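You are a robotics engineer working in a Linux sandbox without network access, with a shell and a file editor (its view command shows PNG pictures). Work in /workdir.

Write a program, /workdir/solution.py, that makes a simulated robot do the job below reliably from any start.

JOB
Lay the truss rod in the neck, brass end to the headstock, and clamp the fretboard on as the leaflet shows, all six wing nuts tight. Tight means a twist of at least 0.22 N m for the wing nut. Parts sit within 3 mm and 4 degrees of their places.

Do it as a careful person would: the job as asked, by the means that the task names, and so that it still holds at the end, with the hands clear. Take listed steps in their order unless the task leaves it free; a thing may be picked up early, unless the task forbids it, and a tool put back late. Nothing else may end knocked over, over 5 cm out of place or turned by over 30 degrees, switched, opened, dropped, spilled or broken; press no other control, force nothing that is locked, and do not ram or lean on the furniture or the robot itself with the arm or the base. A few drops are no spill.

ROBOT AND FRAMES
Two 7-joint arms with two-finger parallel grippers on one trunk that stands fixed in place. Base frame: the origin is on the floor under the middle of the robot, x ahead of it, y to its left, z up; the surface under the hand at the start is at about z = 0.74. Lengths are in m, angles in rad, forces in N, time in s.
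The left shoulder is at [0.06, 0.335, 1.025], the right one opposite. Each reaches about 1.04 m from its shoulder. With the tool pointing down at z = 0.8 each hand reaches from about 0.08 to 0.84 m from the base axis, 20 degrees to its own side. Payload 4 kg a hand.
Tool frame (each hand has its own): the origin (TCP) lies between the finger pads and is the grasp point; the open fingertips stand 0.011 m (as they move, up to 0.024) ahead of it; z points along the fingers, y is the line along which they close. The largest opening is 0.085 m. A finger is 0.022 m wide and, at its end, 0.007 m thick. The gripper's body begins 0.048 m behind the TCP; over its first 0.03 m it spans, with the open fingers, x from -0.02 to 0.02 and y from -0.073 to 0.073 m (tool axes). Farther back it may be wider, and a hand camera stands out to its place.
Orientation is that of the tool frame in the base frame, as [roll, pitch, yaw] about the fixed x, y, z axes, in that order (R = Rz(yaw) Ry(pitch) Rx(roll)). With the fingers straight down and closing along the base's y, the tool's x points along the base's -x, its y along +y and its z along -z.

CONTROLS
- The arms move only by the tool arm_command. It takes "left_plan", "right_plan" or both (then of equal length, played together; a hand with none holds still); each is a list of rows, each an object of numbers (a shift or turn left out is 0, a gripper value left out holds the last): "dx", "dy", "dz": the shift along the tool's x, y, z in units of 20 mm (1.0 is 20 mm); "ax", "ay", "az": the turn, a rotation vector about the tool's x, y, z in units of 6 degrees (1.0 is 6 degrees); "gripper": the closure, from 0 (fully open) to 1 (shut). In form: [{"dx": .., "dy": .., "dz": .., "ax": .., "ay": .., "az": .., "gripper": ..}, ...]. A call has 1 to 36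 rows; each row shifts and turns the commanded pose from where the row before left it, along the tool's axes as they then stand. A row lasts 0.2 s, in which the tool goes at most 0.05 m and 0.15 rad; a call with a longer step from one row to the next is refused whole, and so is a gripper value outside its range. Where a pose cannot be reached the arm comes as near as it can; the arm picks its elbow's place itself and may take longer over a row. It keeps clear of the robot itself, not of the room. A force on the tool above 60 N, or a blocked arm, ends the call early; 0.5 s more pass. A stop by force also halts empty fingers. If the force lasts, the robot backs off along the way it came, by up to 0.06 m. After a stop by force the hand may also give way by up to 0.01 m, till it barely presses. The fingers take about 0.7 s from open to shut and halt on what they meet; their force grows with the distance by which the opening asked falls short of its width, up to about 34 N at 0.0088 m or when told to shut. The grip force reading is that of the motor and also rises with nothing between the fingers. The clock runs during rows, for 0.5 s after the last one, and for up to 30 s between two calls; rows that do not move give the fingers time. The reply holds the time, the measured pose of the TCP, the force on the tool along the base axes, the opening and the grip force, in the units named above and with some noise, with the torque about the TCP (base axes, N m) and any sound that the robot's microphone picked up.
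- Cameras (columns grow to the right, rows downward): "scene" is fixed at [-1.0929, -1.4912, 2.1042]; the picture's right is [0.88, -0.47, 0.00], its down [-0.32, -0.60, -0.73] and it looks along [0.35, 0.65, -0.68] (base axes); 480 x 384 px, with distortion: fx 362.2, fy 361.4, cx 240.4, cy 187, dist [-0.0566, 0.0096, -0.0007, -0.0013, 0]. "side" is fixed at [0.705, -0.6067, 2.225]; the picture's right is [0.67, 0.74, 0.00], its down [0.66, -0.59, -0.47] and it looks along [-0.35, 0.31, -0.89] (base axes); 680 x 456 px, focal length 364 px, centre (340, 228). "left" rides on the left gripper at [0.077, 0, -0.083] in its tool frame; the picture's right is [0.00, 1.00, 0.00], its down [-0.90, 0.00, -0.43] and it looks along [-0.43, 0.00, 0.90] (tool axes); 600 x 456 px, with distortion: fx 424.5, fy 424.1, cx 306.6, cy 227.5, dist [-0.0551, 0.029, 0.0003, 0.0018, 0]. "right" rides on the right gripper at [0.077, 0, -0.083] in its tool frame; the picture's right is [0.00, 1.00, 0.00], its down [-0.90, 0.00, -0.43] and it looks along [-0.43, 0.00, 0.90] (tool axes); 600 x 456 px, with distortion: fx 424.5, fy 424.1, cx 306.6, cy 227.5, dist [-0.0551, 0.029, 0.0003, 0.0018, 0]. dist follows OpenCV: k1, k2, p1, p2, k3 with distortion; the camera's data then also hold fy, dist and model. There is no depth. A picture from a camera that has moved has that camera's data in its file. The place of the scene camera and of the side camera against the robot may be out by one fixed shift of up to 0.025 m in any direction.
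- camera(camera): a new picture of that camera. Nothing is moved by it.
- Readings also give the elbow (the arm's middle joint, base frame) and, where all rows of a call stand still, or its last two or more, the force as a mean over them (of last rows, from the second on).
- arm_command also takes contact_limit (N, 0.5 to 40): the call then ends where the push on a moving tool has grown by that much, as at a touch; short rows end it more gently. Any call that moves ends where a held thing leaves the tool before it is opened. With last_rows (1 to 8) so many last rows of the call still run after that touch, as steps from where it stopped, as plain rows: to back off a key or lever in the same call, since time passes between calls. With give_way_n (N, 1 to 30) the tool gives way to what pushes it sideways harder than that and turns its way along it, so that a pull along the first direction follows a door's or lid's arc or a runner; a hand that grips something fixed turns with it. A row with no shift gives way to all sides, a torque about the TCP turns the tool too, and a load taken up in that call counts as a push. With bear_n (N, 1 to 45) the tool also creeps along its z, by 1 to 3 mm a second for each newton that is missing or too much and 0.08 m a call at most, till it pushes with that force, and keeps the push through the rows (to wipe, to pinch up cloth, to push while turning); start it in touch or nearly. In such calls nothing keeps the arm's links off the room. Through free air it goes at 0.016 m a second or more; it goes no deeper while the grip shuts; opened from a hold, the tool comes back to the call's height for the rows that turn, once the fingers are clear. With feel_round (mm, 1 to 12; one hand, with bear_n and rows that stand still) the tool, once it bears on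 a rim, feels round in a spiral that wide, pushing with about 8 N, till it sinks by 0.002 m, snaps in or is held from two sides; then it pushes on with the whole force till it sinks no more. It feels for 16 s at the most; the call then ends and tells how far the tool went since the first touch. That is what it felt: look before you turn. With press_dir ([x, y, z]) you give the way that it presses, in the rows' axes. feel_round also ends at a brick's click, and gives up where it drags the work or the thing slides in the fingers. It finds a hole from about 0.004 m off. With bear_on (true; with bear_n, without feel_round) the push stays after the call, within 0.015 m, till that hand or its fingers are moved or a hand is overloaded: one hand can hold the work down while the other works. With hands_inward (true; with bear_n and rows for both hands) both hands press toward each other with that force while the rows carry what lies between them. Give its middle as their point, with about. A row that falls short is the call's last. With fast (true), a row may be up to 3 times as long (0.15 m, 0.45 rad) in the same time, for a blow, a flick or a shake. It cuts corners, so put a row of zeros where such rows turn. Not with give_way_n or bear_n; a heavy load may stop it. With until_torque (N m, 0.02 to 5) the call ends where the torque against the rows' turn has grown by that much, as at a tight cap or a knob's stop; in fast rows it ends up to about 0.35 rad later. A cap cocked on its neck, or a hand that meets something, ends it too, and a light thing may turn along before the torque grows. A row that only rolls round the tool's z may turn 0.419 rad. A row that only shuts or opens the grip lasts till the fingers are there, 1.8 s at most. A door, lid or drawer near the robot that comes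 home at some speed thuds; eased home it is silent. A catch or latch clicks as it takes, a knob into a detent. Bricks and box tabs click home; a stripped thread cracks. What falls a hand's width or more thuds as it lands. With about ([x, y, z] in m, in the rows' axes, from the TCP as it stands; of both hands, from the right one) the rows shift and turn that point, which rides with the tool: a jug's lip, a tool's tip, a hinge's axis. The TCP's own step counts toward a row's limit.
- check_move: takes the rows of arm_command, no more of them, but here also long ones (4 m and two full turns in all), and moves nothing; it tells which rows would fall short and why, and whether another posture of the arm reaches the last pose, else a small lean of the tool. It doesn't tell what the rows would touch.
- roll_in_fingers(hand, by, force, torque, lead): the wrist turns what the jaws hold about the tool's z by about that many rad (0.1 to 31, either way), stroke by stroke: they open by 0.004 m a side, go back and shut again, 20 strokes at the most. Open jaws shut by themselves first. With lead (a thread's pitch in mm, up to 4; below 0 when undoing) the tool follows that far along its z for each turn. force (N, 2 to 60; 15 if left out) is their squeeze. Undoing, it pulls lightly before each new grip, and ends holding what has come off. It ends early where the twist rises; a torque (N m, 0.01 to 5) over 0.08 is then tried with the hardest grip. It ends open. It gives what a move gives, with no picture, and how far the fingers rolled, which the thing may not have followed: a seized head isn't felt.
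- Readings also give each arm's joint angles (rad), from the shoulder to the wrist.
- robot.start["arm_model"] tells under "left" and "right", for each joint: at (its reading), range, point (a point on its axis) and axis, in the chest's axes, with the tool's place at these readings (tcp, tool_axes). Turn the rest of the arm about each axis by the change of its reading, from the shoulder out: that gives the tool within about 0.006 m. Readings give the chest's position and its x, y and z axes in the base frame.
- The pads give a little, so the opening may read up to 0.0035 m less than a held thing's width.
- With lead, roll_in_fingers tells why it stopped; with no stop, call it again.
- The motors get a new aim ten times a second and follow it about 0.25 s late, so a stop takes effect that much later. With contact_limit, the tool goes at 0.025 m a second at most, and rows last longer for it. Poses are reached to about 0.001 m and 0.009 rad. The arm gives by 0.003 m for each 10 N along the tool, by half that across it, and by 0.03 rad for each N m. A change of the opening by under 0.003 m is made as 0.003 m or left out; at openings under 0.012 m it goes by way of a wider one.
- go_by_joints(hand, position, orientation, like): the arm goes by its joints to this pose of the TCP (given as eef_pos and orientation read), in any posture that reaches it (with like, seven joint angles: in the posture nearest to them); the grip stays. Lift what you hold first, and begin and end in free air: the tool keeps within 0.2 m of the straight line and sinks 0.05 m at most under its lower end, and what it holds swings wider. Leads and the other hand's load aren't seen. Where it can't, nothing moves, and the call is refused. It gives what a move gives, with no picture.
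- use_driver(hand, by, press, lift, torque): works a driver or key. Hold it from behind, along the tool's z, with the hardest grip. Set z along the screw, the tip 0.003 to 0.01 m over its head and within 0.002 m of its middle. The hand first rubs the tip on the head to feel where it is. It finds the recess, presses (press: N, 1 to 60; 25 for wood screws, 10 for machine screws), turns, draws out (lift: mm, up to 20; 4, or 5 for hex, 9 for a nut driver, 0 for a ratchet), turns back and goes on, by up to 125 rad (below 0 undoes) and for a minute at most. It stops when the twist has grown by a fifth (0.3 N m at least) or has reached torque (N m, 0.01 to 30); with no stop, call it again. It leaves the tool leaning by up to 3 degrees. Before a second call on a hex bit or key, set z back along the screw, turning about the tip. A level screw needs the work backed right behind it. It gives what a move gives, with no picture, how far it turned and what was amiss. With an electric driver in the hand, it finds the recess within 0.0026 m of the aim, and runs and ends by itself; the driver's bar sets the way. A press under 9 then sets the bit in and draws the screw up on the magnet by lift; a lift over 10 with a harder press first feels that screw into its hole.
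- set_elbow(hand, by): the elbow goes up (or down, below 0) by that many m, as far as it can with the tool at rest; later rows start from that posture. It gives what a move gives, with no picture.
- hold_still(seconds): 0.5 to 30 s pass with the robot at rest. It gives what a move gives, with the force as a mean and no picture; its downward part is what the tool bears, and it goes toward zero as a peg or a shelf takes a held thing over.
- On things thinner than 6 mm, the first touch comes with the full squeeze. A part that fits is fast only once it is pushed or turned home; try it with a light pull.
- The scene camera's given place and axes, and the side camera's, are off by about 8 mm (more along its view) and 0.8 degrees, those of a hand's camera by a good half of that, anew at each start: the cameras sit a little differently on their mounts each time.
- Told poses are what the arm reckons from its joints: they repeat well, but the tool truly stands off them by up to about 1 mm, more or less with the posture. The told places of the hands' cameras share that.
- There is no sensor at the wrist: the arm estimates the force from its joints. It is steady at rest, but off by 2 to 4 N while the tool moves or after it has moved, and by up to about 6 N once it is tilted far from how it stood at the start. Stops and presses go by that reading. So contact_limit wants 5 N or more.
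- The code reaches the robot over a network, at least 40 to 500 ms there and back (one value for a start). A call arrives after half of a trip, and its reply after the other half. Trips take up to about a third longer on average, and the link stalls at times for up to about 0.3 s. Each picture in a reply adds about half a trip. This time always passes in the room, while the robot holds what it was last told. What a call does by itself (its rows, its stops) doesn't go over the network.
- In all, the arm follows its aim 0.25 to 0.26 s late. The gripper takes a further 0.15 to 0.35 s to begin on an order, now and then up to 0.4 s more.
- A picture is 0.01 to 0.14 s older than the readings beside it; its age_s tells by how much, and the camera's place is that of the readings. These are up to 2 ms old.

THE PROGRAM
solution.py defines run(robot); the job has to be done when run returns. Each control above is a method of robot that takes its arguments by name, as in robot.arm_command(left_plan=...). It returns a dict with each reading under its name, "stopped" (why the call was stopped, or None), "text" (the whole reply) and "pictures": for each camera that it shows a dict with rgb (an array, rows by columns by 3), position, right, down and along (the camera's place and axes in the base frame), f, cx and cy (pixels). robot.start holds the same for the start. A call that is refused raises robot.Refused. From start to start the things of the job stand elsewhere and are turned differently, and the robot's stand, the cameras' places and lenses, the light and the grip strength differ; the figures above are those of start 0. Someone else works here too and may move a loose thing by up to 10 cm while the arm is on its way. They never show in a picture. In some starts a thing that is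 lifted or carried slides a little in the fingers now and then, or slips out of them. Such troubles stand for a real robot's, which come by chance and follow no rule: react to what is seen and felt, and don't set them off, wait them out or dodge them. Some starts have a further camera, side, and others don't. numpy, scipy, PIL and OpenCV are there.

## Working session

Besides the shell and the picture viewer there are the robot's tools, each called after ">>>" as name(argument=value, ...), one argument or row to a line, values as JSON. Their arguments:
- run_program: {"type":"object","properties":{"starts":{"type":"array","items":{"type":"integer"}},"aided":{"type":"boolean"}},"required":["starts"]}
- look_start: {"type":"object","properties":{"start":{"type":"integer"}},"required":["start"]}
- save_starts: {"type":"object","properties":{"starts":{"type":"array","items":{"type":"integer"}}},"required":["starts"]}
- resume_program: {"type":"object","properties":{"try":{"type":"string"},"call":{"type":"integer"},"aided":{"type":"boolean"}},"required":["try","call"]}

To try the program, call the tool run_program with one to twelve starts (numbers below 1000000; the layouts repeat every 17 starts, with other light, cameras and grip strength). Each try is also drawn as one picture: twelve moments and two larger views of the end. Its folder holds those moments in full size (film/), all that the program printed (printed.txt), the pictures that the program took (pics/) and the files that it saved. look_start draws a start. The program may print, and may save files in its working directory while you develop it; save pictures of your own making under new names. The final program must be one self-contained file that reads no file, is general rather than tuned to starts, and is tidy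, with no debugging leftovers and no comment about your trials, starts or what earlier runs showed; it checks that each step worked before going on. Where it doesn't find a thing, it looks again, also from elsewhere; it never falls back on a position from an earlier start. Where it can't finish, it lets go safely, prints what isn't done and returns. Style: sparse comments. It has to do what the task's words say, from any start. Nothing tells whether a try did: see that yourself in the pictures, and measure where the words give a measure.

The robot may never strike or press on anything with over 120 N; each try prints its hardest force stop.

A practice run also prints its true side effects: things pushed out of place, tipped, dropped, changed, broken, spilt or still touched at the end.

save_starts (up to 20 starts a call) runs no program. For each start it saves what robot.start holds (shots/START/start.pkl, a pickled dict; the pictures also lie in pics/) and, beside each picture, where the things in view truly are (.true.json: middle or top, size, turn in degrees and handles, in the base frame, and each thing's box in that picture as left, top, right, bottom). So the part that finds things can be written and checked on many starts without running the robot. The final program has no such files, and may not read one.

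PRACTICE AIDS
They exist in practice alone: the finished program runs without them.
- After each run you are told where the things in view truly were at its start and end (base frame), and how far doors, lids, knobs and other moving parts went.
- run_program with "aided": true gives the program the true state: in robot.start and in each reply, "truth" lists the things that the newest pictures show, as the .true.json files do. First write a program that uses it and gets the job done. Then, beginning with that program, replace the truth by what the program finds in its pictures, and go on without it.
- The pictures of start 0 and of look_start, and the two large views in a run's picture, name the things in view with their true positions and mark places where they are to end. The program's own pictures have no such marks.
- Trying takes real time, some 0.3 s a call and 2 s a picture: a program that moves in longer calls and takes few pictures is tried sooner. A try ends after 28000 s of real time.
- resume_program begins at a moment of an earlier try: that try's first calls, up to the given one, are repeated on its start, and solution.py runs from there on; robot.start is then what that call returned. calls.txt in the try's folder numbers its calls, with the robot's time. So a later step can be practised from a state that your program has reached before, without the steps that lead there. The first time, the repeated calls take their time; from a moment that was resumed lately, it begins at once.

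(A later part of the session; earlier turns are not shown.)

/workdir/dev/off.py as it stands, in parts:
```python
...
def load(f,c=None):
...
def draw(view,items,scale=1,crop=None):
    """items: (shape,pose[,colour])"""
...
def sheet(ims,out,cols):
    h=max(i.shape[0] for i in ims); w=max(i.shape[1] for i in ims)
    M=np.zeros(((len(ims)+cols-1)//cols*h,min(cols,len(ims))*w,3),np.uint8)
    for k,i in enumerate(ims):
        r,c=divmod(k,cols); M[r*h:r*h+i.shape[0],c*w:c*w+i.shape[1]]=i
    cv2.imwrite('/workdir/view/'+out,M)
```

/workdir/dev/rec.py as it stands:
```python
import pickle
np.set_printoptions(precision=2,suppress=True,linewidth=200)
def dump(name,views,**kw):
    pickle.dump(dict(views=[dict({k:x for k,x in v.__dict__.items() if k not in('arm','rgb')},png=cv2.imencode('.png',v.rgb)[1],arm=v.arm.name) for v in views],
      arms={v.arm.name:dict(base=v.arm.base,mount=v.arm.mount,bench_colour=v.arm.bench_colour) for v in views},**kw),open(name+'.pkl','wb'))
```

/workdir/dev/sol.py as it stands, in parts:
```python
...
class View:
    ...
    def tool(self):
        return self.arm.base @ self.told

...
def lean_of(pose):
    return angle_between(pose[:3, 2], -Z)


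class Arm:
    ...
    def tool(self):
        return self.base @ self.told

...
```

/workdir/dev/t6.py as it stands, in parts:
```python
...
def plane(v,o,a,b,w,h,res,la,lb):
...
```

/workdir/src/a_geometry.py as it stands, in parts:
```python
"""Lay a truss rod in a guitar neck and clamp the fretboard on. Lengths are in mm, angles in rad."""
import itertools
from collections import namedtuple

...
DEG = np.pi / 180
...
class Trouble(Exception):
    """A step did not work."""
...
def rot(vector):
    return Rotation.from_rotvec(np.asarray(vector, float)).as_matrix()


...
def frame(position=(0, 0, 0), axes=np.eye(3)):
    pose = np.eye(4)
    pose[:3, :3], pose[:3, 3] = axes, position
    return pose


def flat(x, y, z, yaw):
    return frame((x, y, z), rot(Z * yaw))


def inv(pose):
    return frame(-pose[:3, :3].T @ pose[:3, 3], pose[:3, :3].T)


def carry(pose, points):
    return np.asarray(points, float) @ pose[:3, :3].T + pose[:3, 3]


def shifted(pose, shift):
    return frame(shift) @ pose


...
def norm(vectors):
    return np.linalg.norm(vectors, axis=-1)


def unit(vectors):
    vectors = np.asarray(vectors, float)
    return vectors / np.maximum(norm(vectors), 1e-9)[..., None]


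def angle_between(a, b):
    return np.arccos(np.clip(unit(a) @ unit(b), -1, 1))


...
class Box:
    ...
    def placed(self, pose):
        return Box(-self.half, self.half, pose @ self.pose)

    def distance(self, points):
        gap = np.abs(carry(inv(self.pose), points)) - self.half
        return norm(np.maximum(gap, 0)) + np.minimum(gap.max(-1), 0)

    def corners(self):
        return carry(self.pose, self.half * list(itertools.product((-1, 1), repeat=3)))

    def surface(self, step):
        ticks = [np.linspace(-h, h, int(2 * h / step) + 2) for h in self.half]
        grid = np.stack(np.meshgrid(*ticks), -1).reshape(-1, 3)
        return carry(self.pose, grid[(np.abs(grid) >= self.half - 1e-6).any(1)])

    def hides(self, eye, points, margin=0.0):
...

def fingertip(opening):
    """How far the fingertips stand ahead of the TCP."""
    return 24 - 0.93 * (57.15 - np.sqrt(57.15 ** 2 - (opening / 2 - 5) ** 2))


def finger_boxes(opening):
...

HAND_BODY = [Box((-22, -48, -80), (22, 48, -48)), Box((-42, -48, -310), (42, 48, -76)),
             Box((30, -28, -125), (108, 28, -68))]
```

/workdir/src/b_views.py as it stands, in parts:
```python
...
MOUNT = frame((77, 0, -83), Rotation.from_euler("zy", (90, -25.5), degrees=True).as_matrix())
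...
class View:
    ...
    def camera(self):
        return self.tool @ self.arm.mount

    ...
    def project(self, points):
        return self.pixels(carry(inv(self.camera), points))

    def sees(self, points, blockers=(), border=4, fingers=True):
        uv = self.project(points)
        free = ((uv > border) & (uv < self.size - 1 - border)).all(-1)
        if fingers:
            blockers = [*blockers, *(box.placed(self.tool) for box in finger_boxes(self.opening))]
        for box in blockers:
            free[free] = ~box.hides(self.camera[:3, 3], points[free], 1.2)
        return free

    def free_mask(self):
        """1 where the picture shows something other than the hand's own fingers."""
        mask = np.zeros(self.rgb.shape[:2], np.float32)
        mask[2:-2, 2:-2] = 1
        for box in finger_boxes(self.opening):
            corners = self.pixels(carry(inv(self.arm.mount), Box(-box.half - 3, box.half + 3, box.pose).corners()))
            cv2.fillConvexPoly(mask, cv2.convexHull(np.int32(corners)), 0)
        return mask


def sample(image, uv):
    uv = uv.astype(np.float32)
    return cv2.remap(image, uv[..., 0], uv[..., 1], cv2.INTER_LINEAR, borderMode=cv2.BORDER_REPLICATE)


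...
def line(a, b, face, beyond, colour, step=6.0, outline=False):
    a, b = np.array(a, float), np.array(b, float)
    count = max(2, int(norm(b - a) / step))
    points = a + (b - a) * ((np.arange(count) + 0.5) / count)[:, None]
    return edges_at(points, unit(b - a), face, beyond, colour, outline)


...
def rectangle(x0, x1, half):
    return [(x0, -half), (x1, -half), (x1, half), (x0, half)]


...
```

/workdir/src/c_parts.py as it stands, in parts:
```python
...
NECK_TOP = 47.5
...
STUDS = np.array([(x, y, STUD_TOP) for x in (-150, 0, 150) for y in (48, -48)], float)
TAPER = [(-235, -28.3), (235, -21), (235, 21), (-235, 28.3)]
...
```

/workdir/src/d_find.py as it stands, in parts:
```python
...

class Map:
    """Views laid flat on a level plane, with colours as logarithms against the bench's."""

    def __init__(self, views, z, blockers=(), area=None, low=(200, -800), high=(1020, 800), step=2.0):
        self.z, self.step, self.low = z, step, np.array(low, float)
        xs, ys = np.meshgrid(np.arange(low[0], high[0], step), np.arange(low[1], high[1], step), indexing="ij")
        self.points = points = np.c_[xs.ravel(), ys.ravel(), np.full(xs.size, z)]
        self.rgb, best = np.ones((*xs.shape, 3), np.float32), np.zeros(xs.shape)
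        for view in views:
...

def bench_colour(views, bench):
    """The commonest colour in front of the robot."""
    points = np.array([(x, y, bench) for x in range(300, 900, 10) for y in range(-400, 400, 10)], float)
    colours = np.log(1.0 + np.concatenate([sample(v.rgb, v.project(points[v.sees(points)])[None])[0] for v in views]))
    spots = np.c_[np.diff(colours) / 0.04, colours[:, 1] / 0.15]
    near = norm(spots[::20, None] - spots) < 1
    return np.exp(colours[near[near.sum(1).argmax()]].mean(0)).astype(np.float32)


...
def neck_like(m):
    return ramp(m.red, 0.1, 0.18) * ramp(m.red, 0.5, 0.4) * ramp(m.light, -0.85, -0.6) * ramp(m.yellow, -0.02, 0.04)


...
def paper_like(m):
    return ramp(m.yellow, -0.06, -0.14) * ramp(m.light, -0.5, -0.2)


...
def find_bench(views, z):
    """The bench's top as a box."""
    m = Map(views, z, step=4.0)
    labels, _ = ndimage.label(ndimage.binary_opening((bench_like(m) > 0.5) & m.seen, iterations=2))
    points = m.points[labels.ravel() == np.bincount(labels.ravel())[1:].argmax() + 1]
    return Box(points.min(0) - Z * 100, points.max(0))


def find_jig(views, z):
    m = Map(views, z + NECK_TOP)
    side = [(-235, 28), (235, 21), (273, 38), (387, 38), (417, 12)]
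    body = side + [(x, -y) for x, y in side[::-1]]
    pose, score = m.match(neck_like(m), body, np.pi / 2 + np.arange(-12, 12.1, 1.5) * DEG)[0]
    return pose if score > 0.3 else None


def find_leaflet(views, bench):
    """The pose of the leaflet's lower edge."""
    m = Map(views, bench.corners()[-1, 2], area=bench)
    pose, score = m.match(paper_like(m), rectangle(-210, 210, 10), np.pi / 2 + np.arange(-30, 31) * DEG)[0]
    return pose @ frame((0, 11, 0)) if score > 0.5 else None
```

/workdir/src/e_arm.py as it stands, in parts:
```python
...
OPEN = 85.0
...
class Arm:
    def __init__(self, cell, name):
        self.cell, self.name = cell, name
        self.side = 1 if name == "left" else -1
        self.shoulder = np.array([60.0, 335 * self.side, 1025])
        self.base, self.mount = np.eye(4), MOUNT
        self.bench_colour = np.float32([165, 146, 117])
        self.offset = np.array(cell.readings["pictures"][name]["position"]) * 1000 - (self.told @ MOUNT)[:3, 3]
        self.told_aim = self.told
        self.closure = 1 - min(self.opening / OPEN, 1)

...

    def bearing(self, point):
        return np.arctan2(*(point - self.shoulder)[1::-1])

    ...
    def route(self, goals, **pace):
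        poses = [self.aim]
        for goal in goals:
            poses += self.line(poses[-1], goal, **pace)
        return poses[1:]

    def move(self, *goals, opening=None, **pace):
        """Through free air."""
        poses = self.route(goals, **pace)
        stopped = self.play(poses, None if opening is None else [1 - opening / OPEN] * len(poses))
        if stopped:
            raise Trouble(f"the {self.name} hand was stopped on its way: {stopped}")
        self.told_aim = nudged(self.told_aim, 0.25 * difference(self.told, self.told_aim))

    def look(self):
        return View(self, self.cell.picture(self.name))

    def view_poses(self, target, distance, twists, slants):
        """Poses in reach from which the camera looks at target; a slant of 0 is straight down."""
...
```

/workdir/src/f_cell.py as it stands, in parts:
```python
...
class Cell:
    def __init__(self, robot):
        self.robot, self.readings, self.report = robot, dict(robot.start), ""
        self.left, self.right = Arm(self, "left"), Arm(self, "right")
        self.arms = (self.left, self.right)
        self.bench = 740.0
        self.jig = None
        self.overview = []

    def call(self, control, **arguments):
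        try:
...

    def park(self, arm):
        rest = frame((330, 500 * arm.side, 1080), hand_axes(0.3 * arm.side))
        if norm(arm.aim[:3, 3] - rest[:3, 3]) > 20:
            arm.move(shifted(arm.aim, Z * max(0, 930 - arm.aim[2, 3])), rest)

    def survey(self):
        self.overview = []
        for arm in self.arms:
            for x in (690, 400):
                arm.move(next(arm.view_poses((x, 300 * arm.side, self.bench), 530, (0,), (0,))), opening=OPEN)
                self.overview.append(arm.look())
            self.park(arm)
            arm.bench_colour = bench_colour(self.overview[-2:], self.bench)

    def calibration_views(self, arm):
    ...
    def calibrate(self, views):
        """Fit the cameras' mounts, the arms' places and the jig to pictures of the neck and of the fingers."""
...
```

View /workdir/view/a.png

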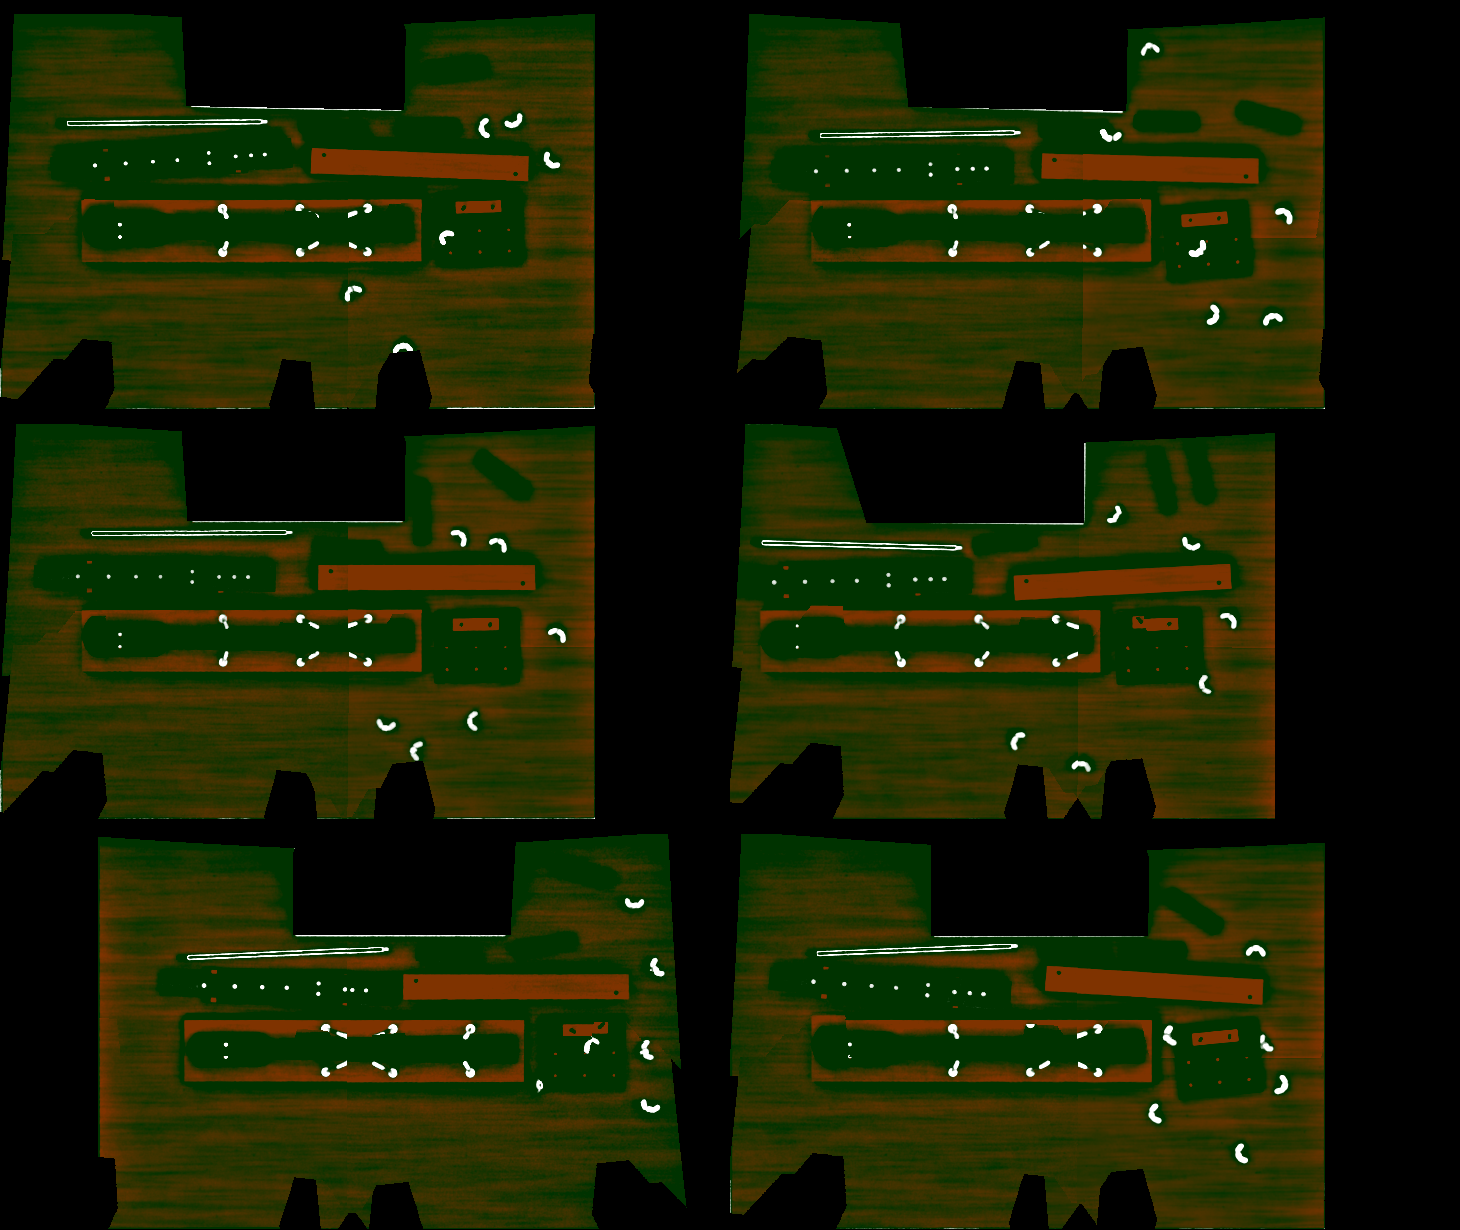

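```bash
cd /workdir; python3 - <<'E'
s=open('src/a_geometry.py').read()
s=s.replace('''import itertools
from collections''','''import functools
import itertools
from collections''')
s=s.replace('''    def corners(self):''','''    def grown(self, margin):
        return Box(-self.half - margin, self.half + margin, self.pose)

    def corners(self):''')
s=s.replace('''def fingertip(opening):''','''class Obstacles:
    def __init__(self, boxes):
        self.boxes = boxes
        self.poses = np.array([inv(box.pose)[:3] for box in boxes])
        self.halves = np.array([box.half for box in boxes])

    def distances(self, points, chosen=slice(None)):
        local = self.poses[chosen, :, :3] @ points.T + self.poses[chosen, :, 3:]
        gap = np.abs(local) - self.halves[chosen, :, None]
        return np.linalg.norm(np.maximum(gap, 0), axis=1) + np.minimum(gap.max(1), 0)

    def gap(self, clouds, pose, far=25.0):
        """The least distance to point clouds that ride on pose, up to far."""
        for cloud in clouds:
            points = carry(pose, cloud)
            middle = points.mean(0, keepdims=True)
            near = self.distances(middle)[:, 0] < norm(points - middle).max() + far
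            far = min(far, self.distances(points, near).min(initial=far))
        return far


def fingertip(opening):''')
a=s.index('HAND_BODY = ')
s=s[:a]+'''HAND_BODY = [Box((-22, -48, -80), (22, 48, -48)), Box((30, -28, -125), (108, 28, -68)),
             Box((-42, -48, -220), (42, 48, -76)), Box((-50, -50, -360), (50, 50, -220))]


@functools.lru_cache(None)
def hand_clouds(opening):
    """Points on the hand, the fingertips first."""
    boxes = finger_boxes(opening)
    return [np.concatenate([box.surface(4) for box in boxes[0::4] + boxes[1::4]]),
            np.concatenate([box.grown(1).surface(9) for box in boxes[2::4] + boxes[3::4]]),
            *(box.grown(2).surface(12) for box in HAND_BODY)]
'''
open('src/a_geometry.py','w').write(s)
s=open('src/b_views.py').read()
s=s.replace("Box(-box.half - 3, box.half + 3, box.pose).corners()","box.grown(3).corners()")
s=s.replace('''    def sees(self''','''    def on_level(self, uv, z):
        """Where the ray through a pixel meets a level plane."""
        ray = np.r_[(uv - self.centre) / self.focal, 1]
        for _ in range(4):
            ray[:2] += (uv - self.pixels(ray * 100)) / self.focal
        ray = self.camera[:3, :3] @ ray
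        return self.camera[:3, 3] + ray * (z - self.camera[2, 3]) / ray[2]

    def sees(self''')
a=s.index('    def free_mask'); b=s.index('def sample')
s=s[:a]+'''    def free_mask(self, blockers=()):
        """1 where the picture shows something other than the blockers and the hand's own fingers."""
        mask = np.zeros(self.rgb.shape[:2], np.float32)
        mask[2:-2, 2:-2] = 1
        for box in [*blockers, *(box.placed(self.tool) for box in finger_boxes(self.opening))]:
            local = carry(inv(self.camera), box.grown(2).surface(max(box.half) / 2))
            if (local[:, 2] > 15).any():
                cv2.fillConvexPoly(mask, cv2.convexHull(np.int32(self.pixels(local[local[:, 2] > 15]))), 0)
        return mask


'''+s[b:]
open('src/b_views.py','w').write(s)

s=open('src/d_find.py').read()
a=s.index('class Map:'); b=s.index('def bench_colour')
s=s[:a]+'''class Tints:
    """Colours as logarithms against the bench's."""

    def __init__(self, image):
        r, g, b = np.moveaxis(np.log(image + 0.015), -1, 0)
        self.red, self.yellow, self.light = r - g, g - b, g


class Map(Tints):
    """Views laid flat on a level plane."""

    def __init__(self, views, z, blockers=(), area=None, step=2.0):
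        self.step = step
        self.points = np.stack(np.meshgrid(np.arange(200, 1020, step), np.arange(-800, 800, step), z, indexing="ij"), -1)[:, :, 0]
        shape = self.points.shape[:2]
        image, best = np.ones((*shape, 3), np.float32), np.zeros(shape)
        for view in views:
            uv = view.project(self.points.reshape(-1, 3)).reshape(*shape, 2)
            eye = view.camera[:3, 3]
            worth = (sample(view.free_mask(blockers), uv) > 0.99) * (eye[2] - z) / norm(self.points - eye) ** 3
            blur = 0.4 * step * view.focal[0] / (eye[2] - z)
            image[worth > best] = sample(cv2.GaussianBlur(view.image, (0, 0), blur), uv)[worth > best]
            best = np.maximum(best, worth)
        super().__init__(image)
        self.seen = best > 0
        if area is not None:
            self.seen &= above(area, self.points)

    def match(self, likeness, outline, yaws, count=1, band=8.0):
        """The best places for an outline that is like that inside and unlike it in a band around, with their scores."""
        like = (likeness(self) * self.seen).astype(np.float32)
        half = int((norm(np.array(outline)).max() + band) / self.step) + 2

        def corners(yaw, middle):
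            return [np.int32((np.array(outline) @ rot(Z * yaw)[:2, :2].T / self.step + middle)[:, ::-1] * 16)]

        def best_at(yaw):
            inside = cv2.fillPoly(np.zeros((2 * half + 1,) * 2, np.uint8), corners(yaw, half), 1, shift=4)
            around = (cv2.distanceTransform(1 - inside, cv2.DIST_L2, 3) <= band / self.step) - inside
            kernel = np.float32(inside / inside.sum() - 0.5 * around / around.sum())
            score = cv2.filter2D(like, -1, kernel, borderType=cv2.BORDER_CONSTANT)
            return float(score.max()), yaw, np.unravel_index(score.argmax(), score.shape)

        found = []
        for _ in range(count):
            score, yaw, cell = max(map(best_at, yaws))
            found.append((flat(*self.points[cell], yaw), score))
            cv2.fillPoly(like, corners(yaw, cell), 0, shift=4)
        return found


def above(box, points):
    return box.distance(points * (1, 1, 0) + Z * box.pose[2, 3]) < 0


'''+s[b:]
s=s.replace("points = m.points[labels.ravel() == np.bincount(labels.ravel())[1:].argmax() + 1]","points = m.points[labels == np.bincount(labels.ravel())[1:].argmax() + 1]")
s=s.replace("m.match(neck_like(m),","m.match(neck_like,").replace("m.match(paper_like(m),","m.match(paper_like,")
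s+='''

def find_patches(views, likeness, z, areas, blockers, bench):
    """Where patches of some colour and of an area in that range lie on the bench, the best seen first."""
    found = []
    for view in views:
        free = view.free_mask(blockers)
        like = likeness(Tints(cv2.GaussianBlur(view.image, (0, 0), 0.8))) * free > 0.5
        _, _, stats, middles = cv2.connectedComponentsWithStats(np.uint8(ndimage.binary_closing(like)))
        for (left, top, wide, high, pixels), uv in zip(stats[1:], middles[1:]):
            point = view.on_level(uv, z)
            way = view.camera[:3, 3] - point
            scale = norm(way) / view.focal[0]
            if areas[0] < pixels * scale ** 2 < areas[1] and max(wide, high) * scale < 75 and above(bench.grown(-6), point):
                whole = free[max(top - 2, 0):top + high + 2, max(left - 2, 0):left + wide + 2].all()
                found.append((norm(way) / unit(way)[2] ** 2 * (1 if whole else 3), point))
    points = []
    for _, point in sorted(found, key=lambda item: item[0]):
        if all(norm(point - other) > 20 for other in points):
            points.append(point)
    return points
'''
open('src/d_find.py','w').write(s)

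s=open('src/c_parts.py').read()
s+='''

JIG_BOXES = [Box((-256, -66, -NECK_TOP), (426, 66, -25)), Box((-235, -28, -25), (0, 28, 0)),
             Box((0, -24.6, -25), (235, 24.6, 0)), Box((235, -39, -25), (417, 39, 0)),
             *(Box(stud - (4, 4, 80), stud + (4, 4, 0)) for stud in STUDS)]
LEAFLET_BOX = Box((-216, -130, 0), (216, 3, 305), frame(axes=rot(X * 30 * DEG)))
'''
open('src/c_parts.py','w').write(s)

s=open('src/f_cell.py').read()
s=s.replace('''    def park(self, arm):''','''    def obstacles(self, arm=None, skip=()):
        """All that stands in the way, with the other hand if an arm is given."""
        boxes = self.fixtures + [box for thing in self.things if thing not in skip and not thing.holder for box in thing.boxes]
        for other in self.arms:
            if arm not in (None, other):
                boxes += [box.grown(12).placed(other.tool) for box in HAND_BODY + finger_boxes(other.opening)]
                boxes += other.load.boxes if other.load else []
        return Obstacles(boxes)

    def travel(self, arm, goal, opening=None, **pace):
        """By the lowest way that is free."""
        start, obstacles = arm.aim, self.obstacles(arm)
        clouds = arm.clouds(max(arm.opening, opening or 0))
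        need = min(14, obstacles.gap(clouds, start), obstacles.gap(clouds, goal)) - 0.5
        ways = [[goal]]
        for z in (max(start[2, 3], goal[2, 3]), 905, 950, 1020):
            up, over = (shifted(pose, Z * max(0, z - pose[2, 3])) for pose in (start, goal))
            middle = arm.line(up, over, step=10)
            middle = middle[len(middle) // 2]
            ways += [[up, over, goal]] + [[up, shifted(middle, X * min(0, x - middle[0, 3])), over, goal] for x in (660, 560)]
        for way in ways:
            if all(obstacles.gap(clouds, pose) > need for pose in arm.route(way, step=15, turn=0.1)):
                return arm.move(*way, opening=opening, **pace)
        raise Trouble(f"the {arm.name} hand has no free way")

    def nearest(self, point):
        return min(self.arms, key=lambda arm: norm(point - arm.shoulder))

    def inspect(self, arm, point, distance=190.0, slants=(0.1,), skip=(), views=()):
        """Pictures of a point from different sides, at about these slants."""
        obstacles, blockers = self.obstacles(arm), self.obstacles(arm, skip).boxes
        views, known = list(views), len(views)
        opening = arm.opening if arm.load else OPEN
        for slant in slants:
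            def cost(pose):
                eye = (pose @ MOUNT)[:3, 3]
                alike = sum(angle_between(eye - point, view.camera[:3, 3] - point) < 0.5 for view in views)
                return len(arm.line(arm.aim, pose)) + 60 * abs(angle_between(eye - point, Z) - slant) + 100 * alike

            poses = [pose for far in (distance, 1.4 * distance)
                     for pose in arm.view_poses(point, far, np.arange(-2.4, 2.5, 0.6), np.arange(-0.6, 0.95, 0.15))]
            for pose in sorted(poses, key=lambda p: cost(p) + 0.4 * norm((p @ MOUNT)[:3, 3] - point)):
                hidden = any(box.hides((pose @ MOUNT)[:3, 3], point[None] + Z * 6, 4)[0] for box in blockers)
                if not hidden and obstacles.gap(arm.clouds(opening), pose) > 15:
                    self.travel(arm, pose, opening=None if arm.load else OPEN)
                    views.append(arm.look())
                    break
        return views[known:]

    def park(self, arm):''')
s=s.replace('''        self.overview = []

    def call''','''        self.overview, self.fixtures, self.things = [], [], []

    def call''')
s=s.replace("for x in (690, 400)","for x in (690, 380)")
open('src/f_cell.py','w').write(s)
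s=open('src/e_arm.py').read()
s=s.replace('''        self.told_aim = self.told
        self.closure''','''        self.told_aim, self.load = self.told, None
        self.closure''')
s=s.replace('''    def bearing(self, point):''','''    def clouds(self, opening):
        """Points on the hand and on what it holds."""
        held = [carry(self.load.in_hand, cloud) for cloud in self.load.part.clouds] if self.load else []
        return hand_clouds(round(opening)) + held

    def bearing(self, point):''')
open('src/e_arm.py','w').write(s)
E
cat > dev/m2.py <<'E'
class Blob:
    holder=None
    def __init__(s,boxes): s.boxes=boxes
def run(robot):
    c=Cell(robot); c.survey()
    c.jig=find_jig(c.overview,c.bench)
    V=c.calibration_views(c.left)+c.calibration_views(c.right)
    c.calibrate(V); ov=c.overview; z=c.bench
    dump('survey',c.overview,jig=c.jig)
    B=find_bench(ov,z); L=find_leaflet(ov,B); LB=[LEAFLET_BOX.placed(L)]
    c.fixtures=[B.grown(0)]+LB+[b.placed(c.jig) for b in JIG_BOXES]
    P={}
    for name,like,h,outl,n in (('rod',rod_like,7,rectangle(-200,192,3.5),1),('fret',fretboard_like,23,TAPER,1),('caul',caul_like,24,rectangle(-220,220,25),1),('board',board_like,9,rectangle(-85,85,70),1),('bar',bar_like,12,rectangle(-62,62,12.5),3)):
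        yaws=np.pi/2+(np.arange(-90,90,4) if name=='bar' else np.arange(-10,10.1,1))*DEG
        P[name]=[p for p,s in Map(ov,z+h,LB,B).match(like,outl,yaws,count=n)]
    nuts=find_patches(ov,steel_like,z+11,(100,900),LB+[b.grown(8) for b in c.fixtures[6:]]+[Box((-215,-6,-9),(215,6,3),P['rod'][0])],B)
    print('nuts',np.array(nuts))
    D={}
    def see(name,arm,p,slants,d=170):
        D[name]=c.inspect(arm,np.array(p),d,slants); dump(name,D[name],point=p,P=P,jig=c.jig)
    if FULL:
        for n in ('rod','fret'):
            see(n+'H',c.left,carry(P[n][0],(195,0,0)),(.1,.6)); see(n+'M',c.left,carry(P[n][0],(0,0,0)),(.1,)); see(n+'T',c.left,carry(P[n][0],(-195,0,0)),(.1,.6))
        c.park(c.left)
        see('caulH',c.right,carry(P['caul'][0],(195,0,0)),(.1,.6));see('caulT',c.right,carry(P['caul'][0],(-195,0,0)),(.1,.6))
        see('bar',c.right,P['bar'][0][:3,3],(.1,.6))
    see('pins',c.right,carry(P['board'][0],(0,-48,22)),(.6,.6,.8),150)
    for k,p in enumerate(nuts): see(f'nut{k}',c.right,p,(0,.6,.6))
E
echo "FULL=True" > dev/full.py; python3 dev/build.py rec.py full.py m2.py
```

```text
(no output)
```

>>> run_program(
  starts=[1,9],
  aided=true,
)

```text
start 1: the program ran to its end; ended at 200 s after 111 calls; force stops 0; side effects: none; picture: runs/010_start1/film.png
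truly, at the start (base frame, m): blue truss rod middle [0.75, 0.329, 0.745], turned -89.0 degrees; slotted rosewood fretboard middle [0.679, 0.37, 0.76], turned -89.0 degrees; long maple caul middle [0.682, -0.139, 0.752], turned -91.0 degrees; brass locating pin middle [0.58, -0.224, 0.766], turned -86.0 degrees; brass locating pin middle [0.584, -0.28, 0.766], turned -86.0 degrees; red clamp bar middle [0.757, 0.01, 0.746], turned 0.0 degrees; red clamp bar middle [0.773, -0.173, 0.746], turned 179.0 degrees; red clamp bar middle [0.781, -0.378, 0.746], turned 164.0 degrees; wing nut middle [0.587, -0.412, 0.748], turned -131.0 degrees; wing nut middle [0.387, -0.269, 0.748], turned 166.0 degrees; wing nut middle [0.38, -0.386, 0.748], turned -76.0 degrees; wing nut middle [0.516, -0.24, 0.757], turned 133.0 degrees; wing nut middle [0.747, -0.063, 0.75], turned 80.0 degrees; wing nut middle [0.919, -0.142, 0.748], turned -78.0 degrees; neck clamping jig middle [0.557, 0.19, 0.79], turned -90.0 degrees; wing nut board middle [0.534, -0.256, 0.75], turned -86.0 degrees
truly, at the end (base frame, m): blue truss rod middle [0.75, 0.329, 0.745], turned -89.0 degrees; slotted rosewood fretboard middle [0.679, 0.37, 0.76], turned -89.0 degrees; long maple caul middle [0.682, -0.139, 0.752], turned -91.0 degrees; red clamp bar middle [0.757, 0.01, 0.746], turned 0.0 degrees; red clamp bar middle [0.773, -0.173, 0.746], turned 179.0 degrees; red clamp bar middle [0.781, -0.378, 0.746], turned 164.0 degrees; wing nut middle [0.587, -0.412, 0.748], turned -131.0 degrees; wing nut middle [0.387, -0.269, 0.748], turned 166.0 degrees; wing nut middle [0.38, -0.386, 0.748], turned -76.0 degrees; wing nut middle [0.516, -0.24, 0.757], turned 133.0 degrees; wing nut middle [0.747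, -0.063, 0.75], turned 80.0 degrees; wing nut middle [0.919, -0.142, 0.748], turned -78.0 degrees; leaflet middle [0.895, 0.12, 0.873], turned -92.0 degrees; wing nut board middle [0.534, -0.256, 0.75], turned -86.0 degrees
nuts [[ 387.69 -270.16  749.95]
 [ 381.87 -386.52  749.95]
 [ 589.32 -412.35  749.95]
 [ 518.69 -239.65  749.95]
 [ 747.21  -61.88  749.95]
 [ 922.09 -141.66  749.95]]

start 9: the program ran to its end; ended at 218 s after 111 calls; force stops 0; side effects: none; picture: runs/010_start9/film.png
truly, at the start (base frame, m): blue truss rod middle [0.752, 0.134, 0.745], turned -88.0 degrees; slotted rosewood fretboard middle [0.683, 0.141, 0.76], turned -92.0 degrees; long maple caul middle [0.685, -0.334, 0.752], turned -90.0 degrees; brass locating pin middle [0.6, -0.442, 0.766], turned -90.0 degrees; brass locating pin middle [0.6, -0.498, 0.766], turned -90.0 degrees; red clamp bar middle [0.751, -0.197, 0.746], turned 1.0 degrees; red clamp bar middle [0.769, -0.392, 0.746], turned 9.0 degrees; red clamp bar middle [0.918, -0.472, 0.746], turned 164.0 degrees; wing nut middle [0.722, -0.615, 0.748], turned 27.0 degrees; wing nut middle [0.487, -0.375, 0.75], turned -177.0 degrees; wing nut middle [0.571, -0.481, 0.757], turned -62.0 degrees; wing nut middle [0.557, -0.596, 0.748], turned 17.0 degrees; wing nut middle [0.851, -0.572, 0.748], turned 87.0 degrees; wing nut middle [0.445, -0.602, 0.748], turned 69.0 degrees; neck clamping jig middle [0.557, -0.01, 0.79], turned -90.0 degrees; wing nut board middle [0.552, -0.47, 0.75], turned -90.0 degrees
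truly, at the end (base frame, m): blue truss rod middle [0.752, 0.134, 0.745], turned -88.0 degrees; slotted rosewood fretboard middle [0.683, 0.141, 0.76], turned -92.0 degrees; long maple caul middle [0.685, -0.334, 0.752], turned -90.0 degrees; brass locating pin middle [0.589, -0.5, 0.766], turned -91.0 degrees; red clamp bar middle [0.751, -0.197, 0.746], turned 1.0 degrees; red clamp bar middle [0.769, -0.392, 0.746], turned 9.0 degrees; red clamp bar middle [0.918, -0.472, 0.746], turned 164.0 degrees; wing nut middle [0.561, -0.484, 0.757], turned -61.0 degrees; wing nut middle [0.557, -0.596, 0.748], turned 17.0 degrees; wing nut middle [0.445, -0.602, 0.748], turned 69.0 degrees; wing nut board middle [0.542, -0.473, 0.75], turned -89.0 degrees; short brace middle [0.587, -0.808, 0.745], turned 3.0 degrees; short tone bar middle [0.432, -0.808, 0.747], turned 2.0 degrees; long tone bar middle [0.442, -0.852, 0.747], turned -1.0 degrees; red-marked cross brace middle [0.497, -0.898, 0.747], turned 0.0 degrees; hardware board middle [0.562, 0.635, 0.75], turned -90.0 degrees
nuts [[ 488.53 -380.39  751.78]
 [ 575.31 -481.9   751.78]
 [ 444.64 -600.05  751.78]
 [ 850.77 -569.81  751.78]
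 [ 721.75 -613.57  751.78]
 [ 556.44 -593.86  751.78]]
```

```bash
cd /workdir; cat > dev/t14.py <<'E'
from off import *
ims=[]
half=int(sys.argv[2]); sc=float(sys.argv[3]); cols=int(sys.argv[4])
for r in sys.argv[1].split(','):
  for n in sys.argv[5:]:
    c,vs,d=load(f'{r}/{n}.pkl')
    for v in vs:
        im=draw(v,[],sc,(d['point'],half)).copy(); cv2.putText(im,n,(3,12),0,.4,(0,255,255),1); ims.append(im)
sheet(ims,'a.png',cols)
E
python3 dev/t14.py runs/010_start1,runs/010_start9 70 2 6 nut0 nut1 nut2 nut3 nut4 nut5
```

```text
Traceback (most recent call last):
  File "/workdir/dev/t14.py", line 8, in <module>
    im=draw(v,[],sc,(d['point'],half)).copy(); cv2.putText(im,n,(3,12),0,.4,(0,255,255),1); ims.append(im)
       ~~~~^^^^^^^^^^^^^^^^^^^^^^^^^^^
  File "/workdir/dev/off.py", line 26, in draw
    im=cv2.copyMakeBorder(im,h,h,h,h,0); u=np.clip(u,0,600*scale); v=np.clip(v,0,456*scale); im=im[v:v+2*h,u:u+2*h]
                                                                                                ~~^^^^^^^^^^^^^^^^^
TypeError: slice indices must be integers or None or have an __index__ method
```

View /workdir/view/a.png

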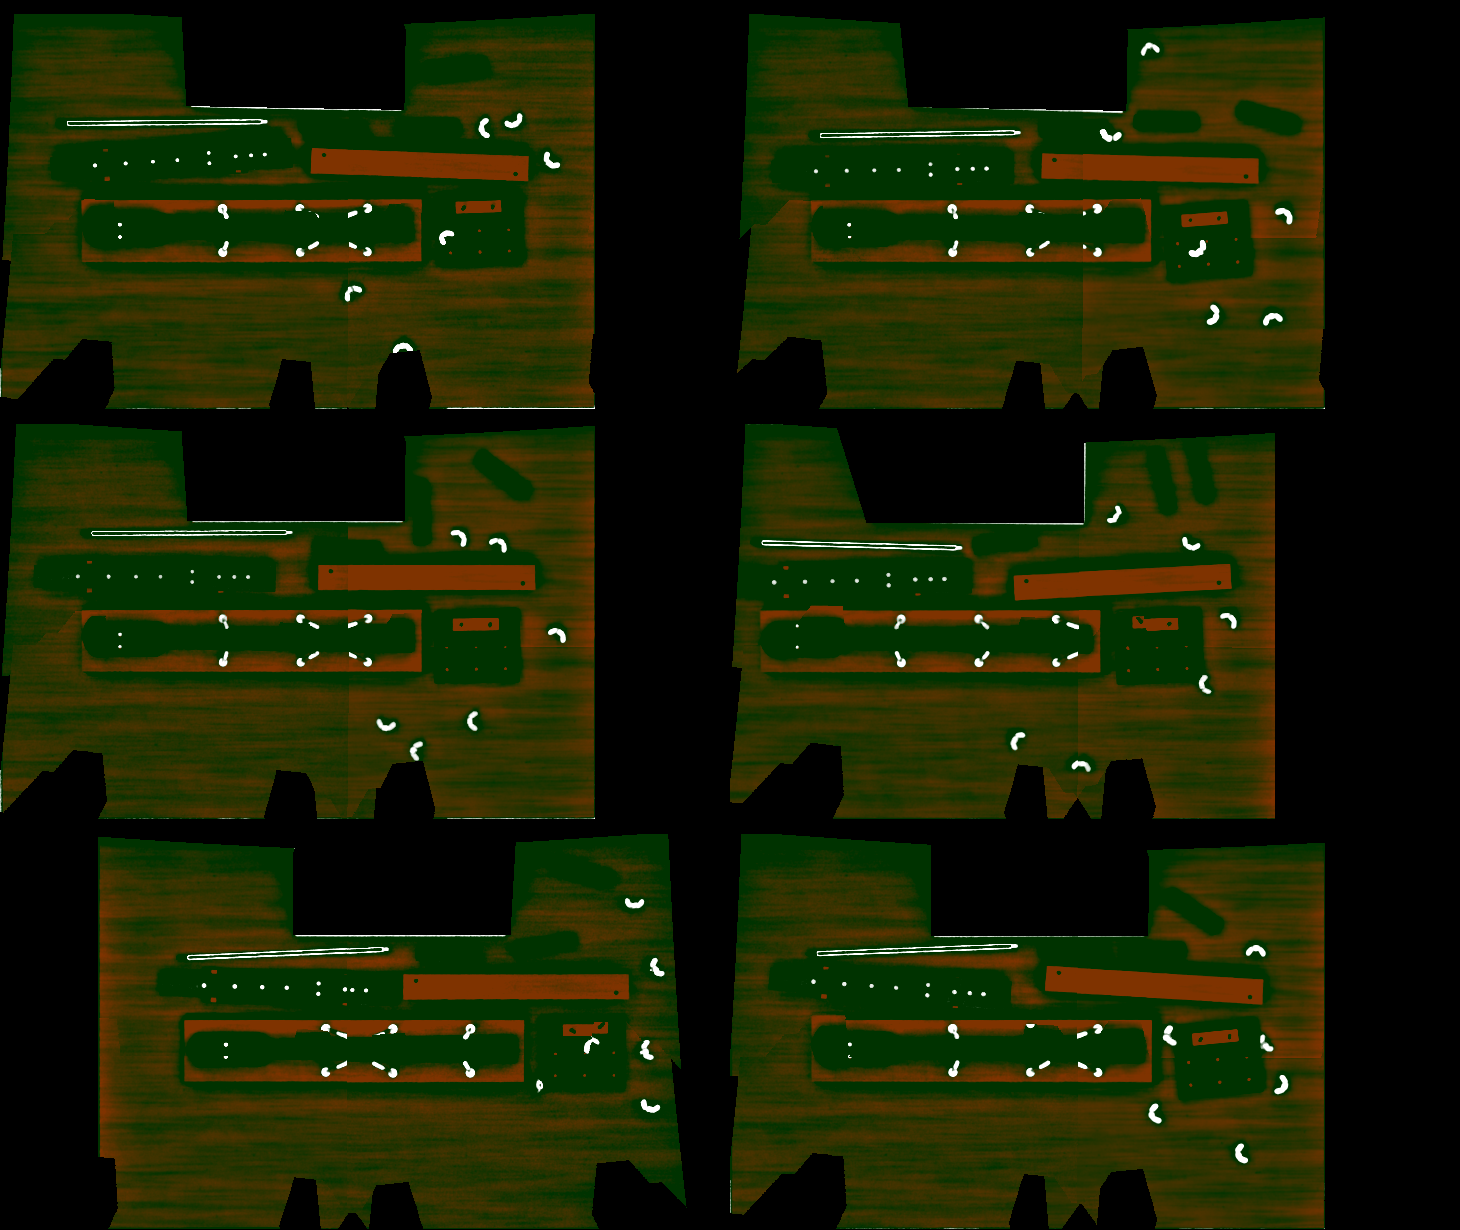

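```bash
cd /workdir; sed -i 's/u=np.clip(u,0,600\*scale); v=np.clip(v,0,456\*scale)/u=int(np.clip(u,0,600*scale)); v=int(np.clip(v,0,456*scale))/' dev/off.py; rm view/a.png; python3 dev/t14.py runs/010_start1,runs/010_start9 68 1.6 6 nut0 nut1 nut2 nut3 nut4 nut5
```

```text
(no output)
```

View /workdir/view/a.png

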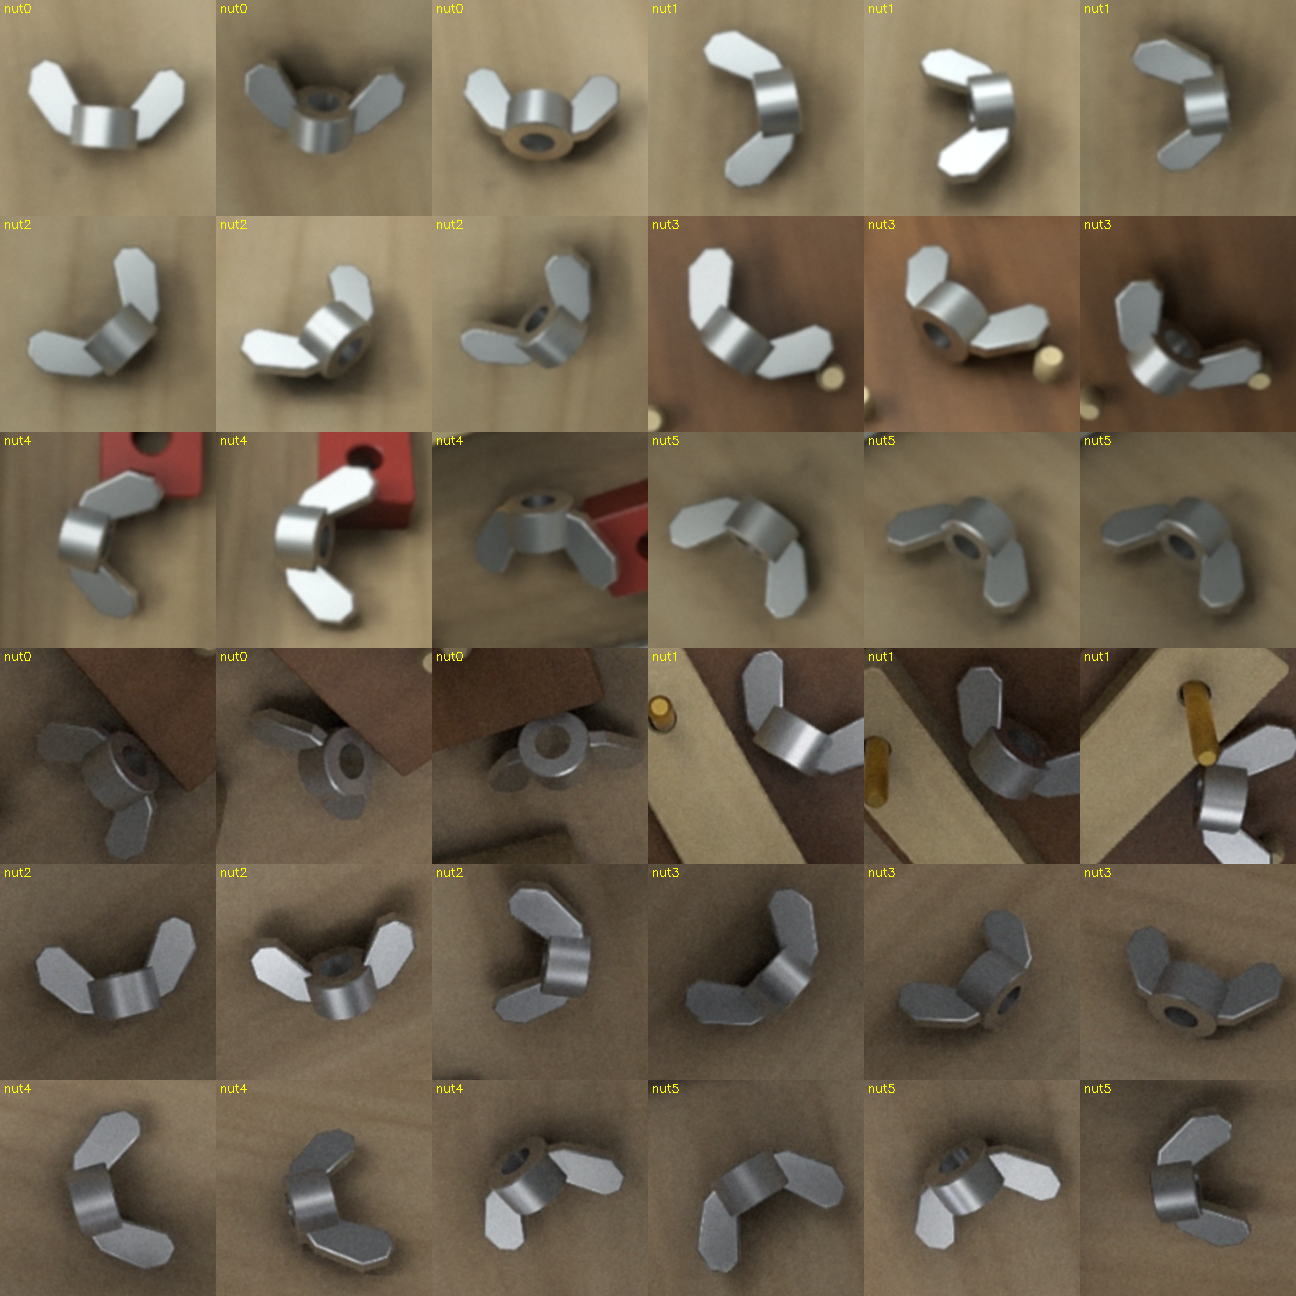

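```bash
cd /workdir; python3 - <<'E'
import sys; sys.path.insert(0,'dev')
from off import *
for n in ('caulT','bar','pins','nut0','nut1'):
    c,vs,d=load(f'runs/010_start9/{n}.pkl')
    print(n,[(np.int32(v.tool[:3,3]).tolist(),round(lean_of(v.tool)/DEG),round(min(carry(v.tool,cl)[:,2].min() for cl in hand_clouds(85)))) for v in vs])
E
python3 dev/t14.py runs/010_start9 225 0.9 4 pins nut0; cp view/a.png view/b.png;  python3 dev/t14.py runs/010_start1 110 1.5 5 rodH rodT rodM fretH fretT fretM caulH caulT pins bar
```

```text
caulT [([644, -540, 820], 34, 806), ([692, -525, 834], 9, 822)]
bar [([877, -488, 808], 34, 794), ([854, -460, 784], 60, 769)]
pins [([551, -487, 786], 60, 772), ([595, -471, 824], 9, 812), ([602, -472, 825], 18, 811)]
nut0 [([462, -358, 813], 25, 799), ([493, -386, 821], 9, 809), ([485, -386, 821], 9, 809)]
nut1 [([591, -452, 813], 26, 799), ([572, -488, 822], 9, 809), ([578, -487, 821], 9, 809)]
```

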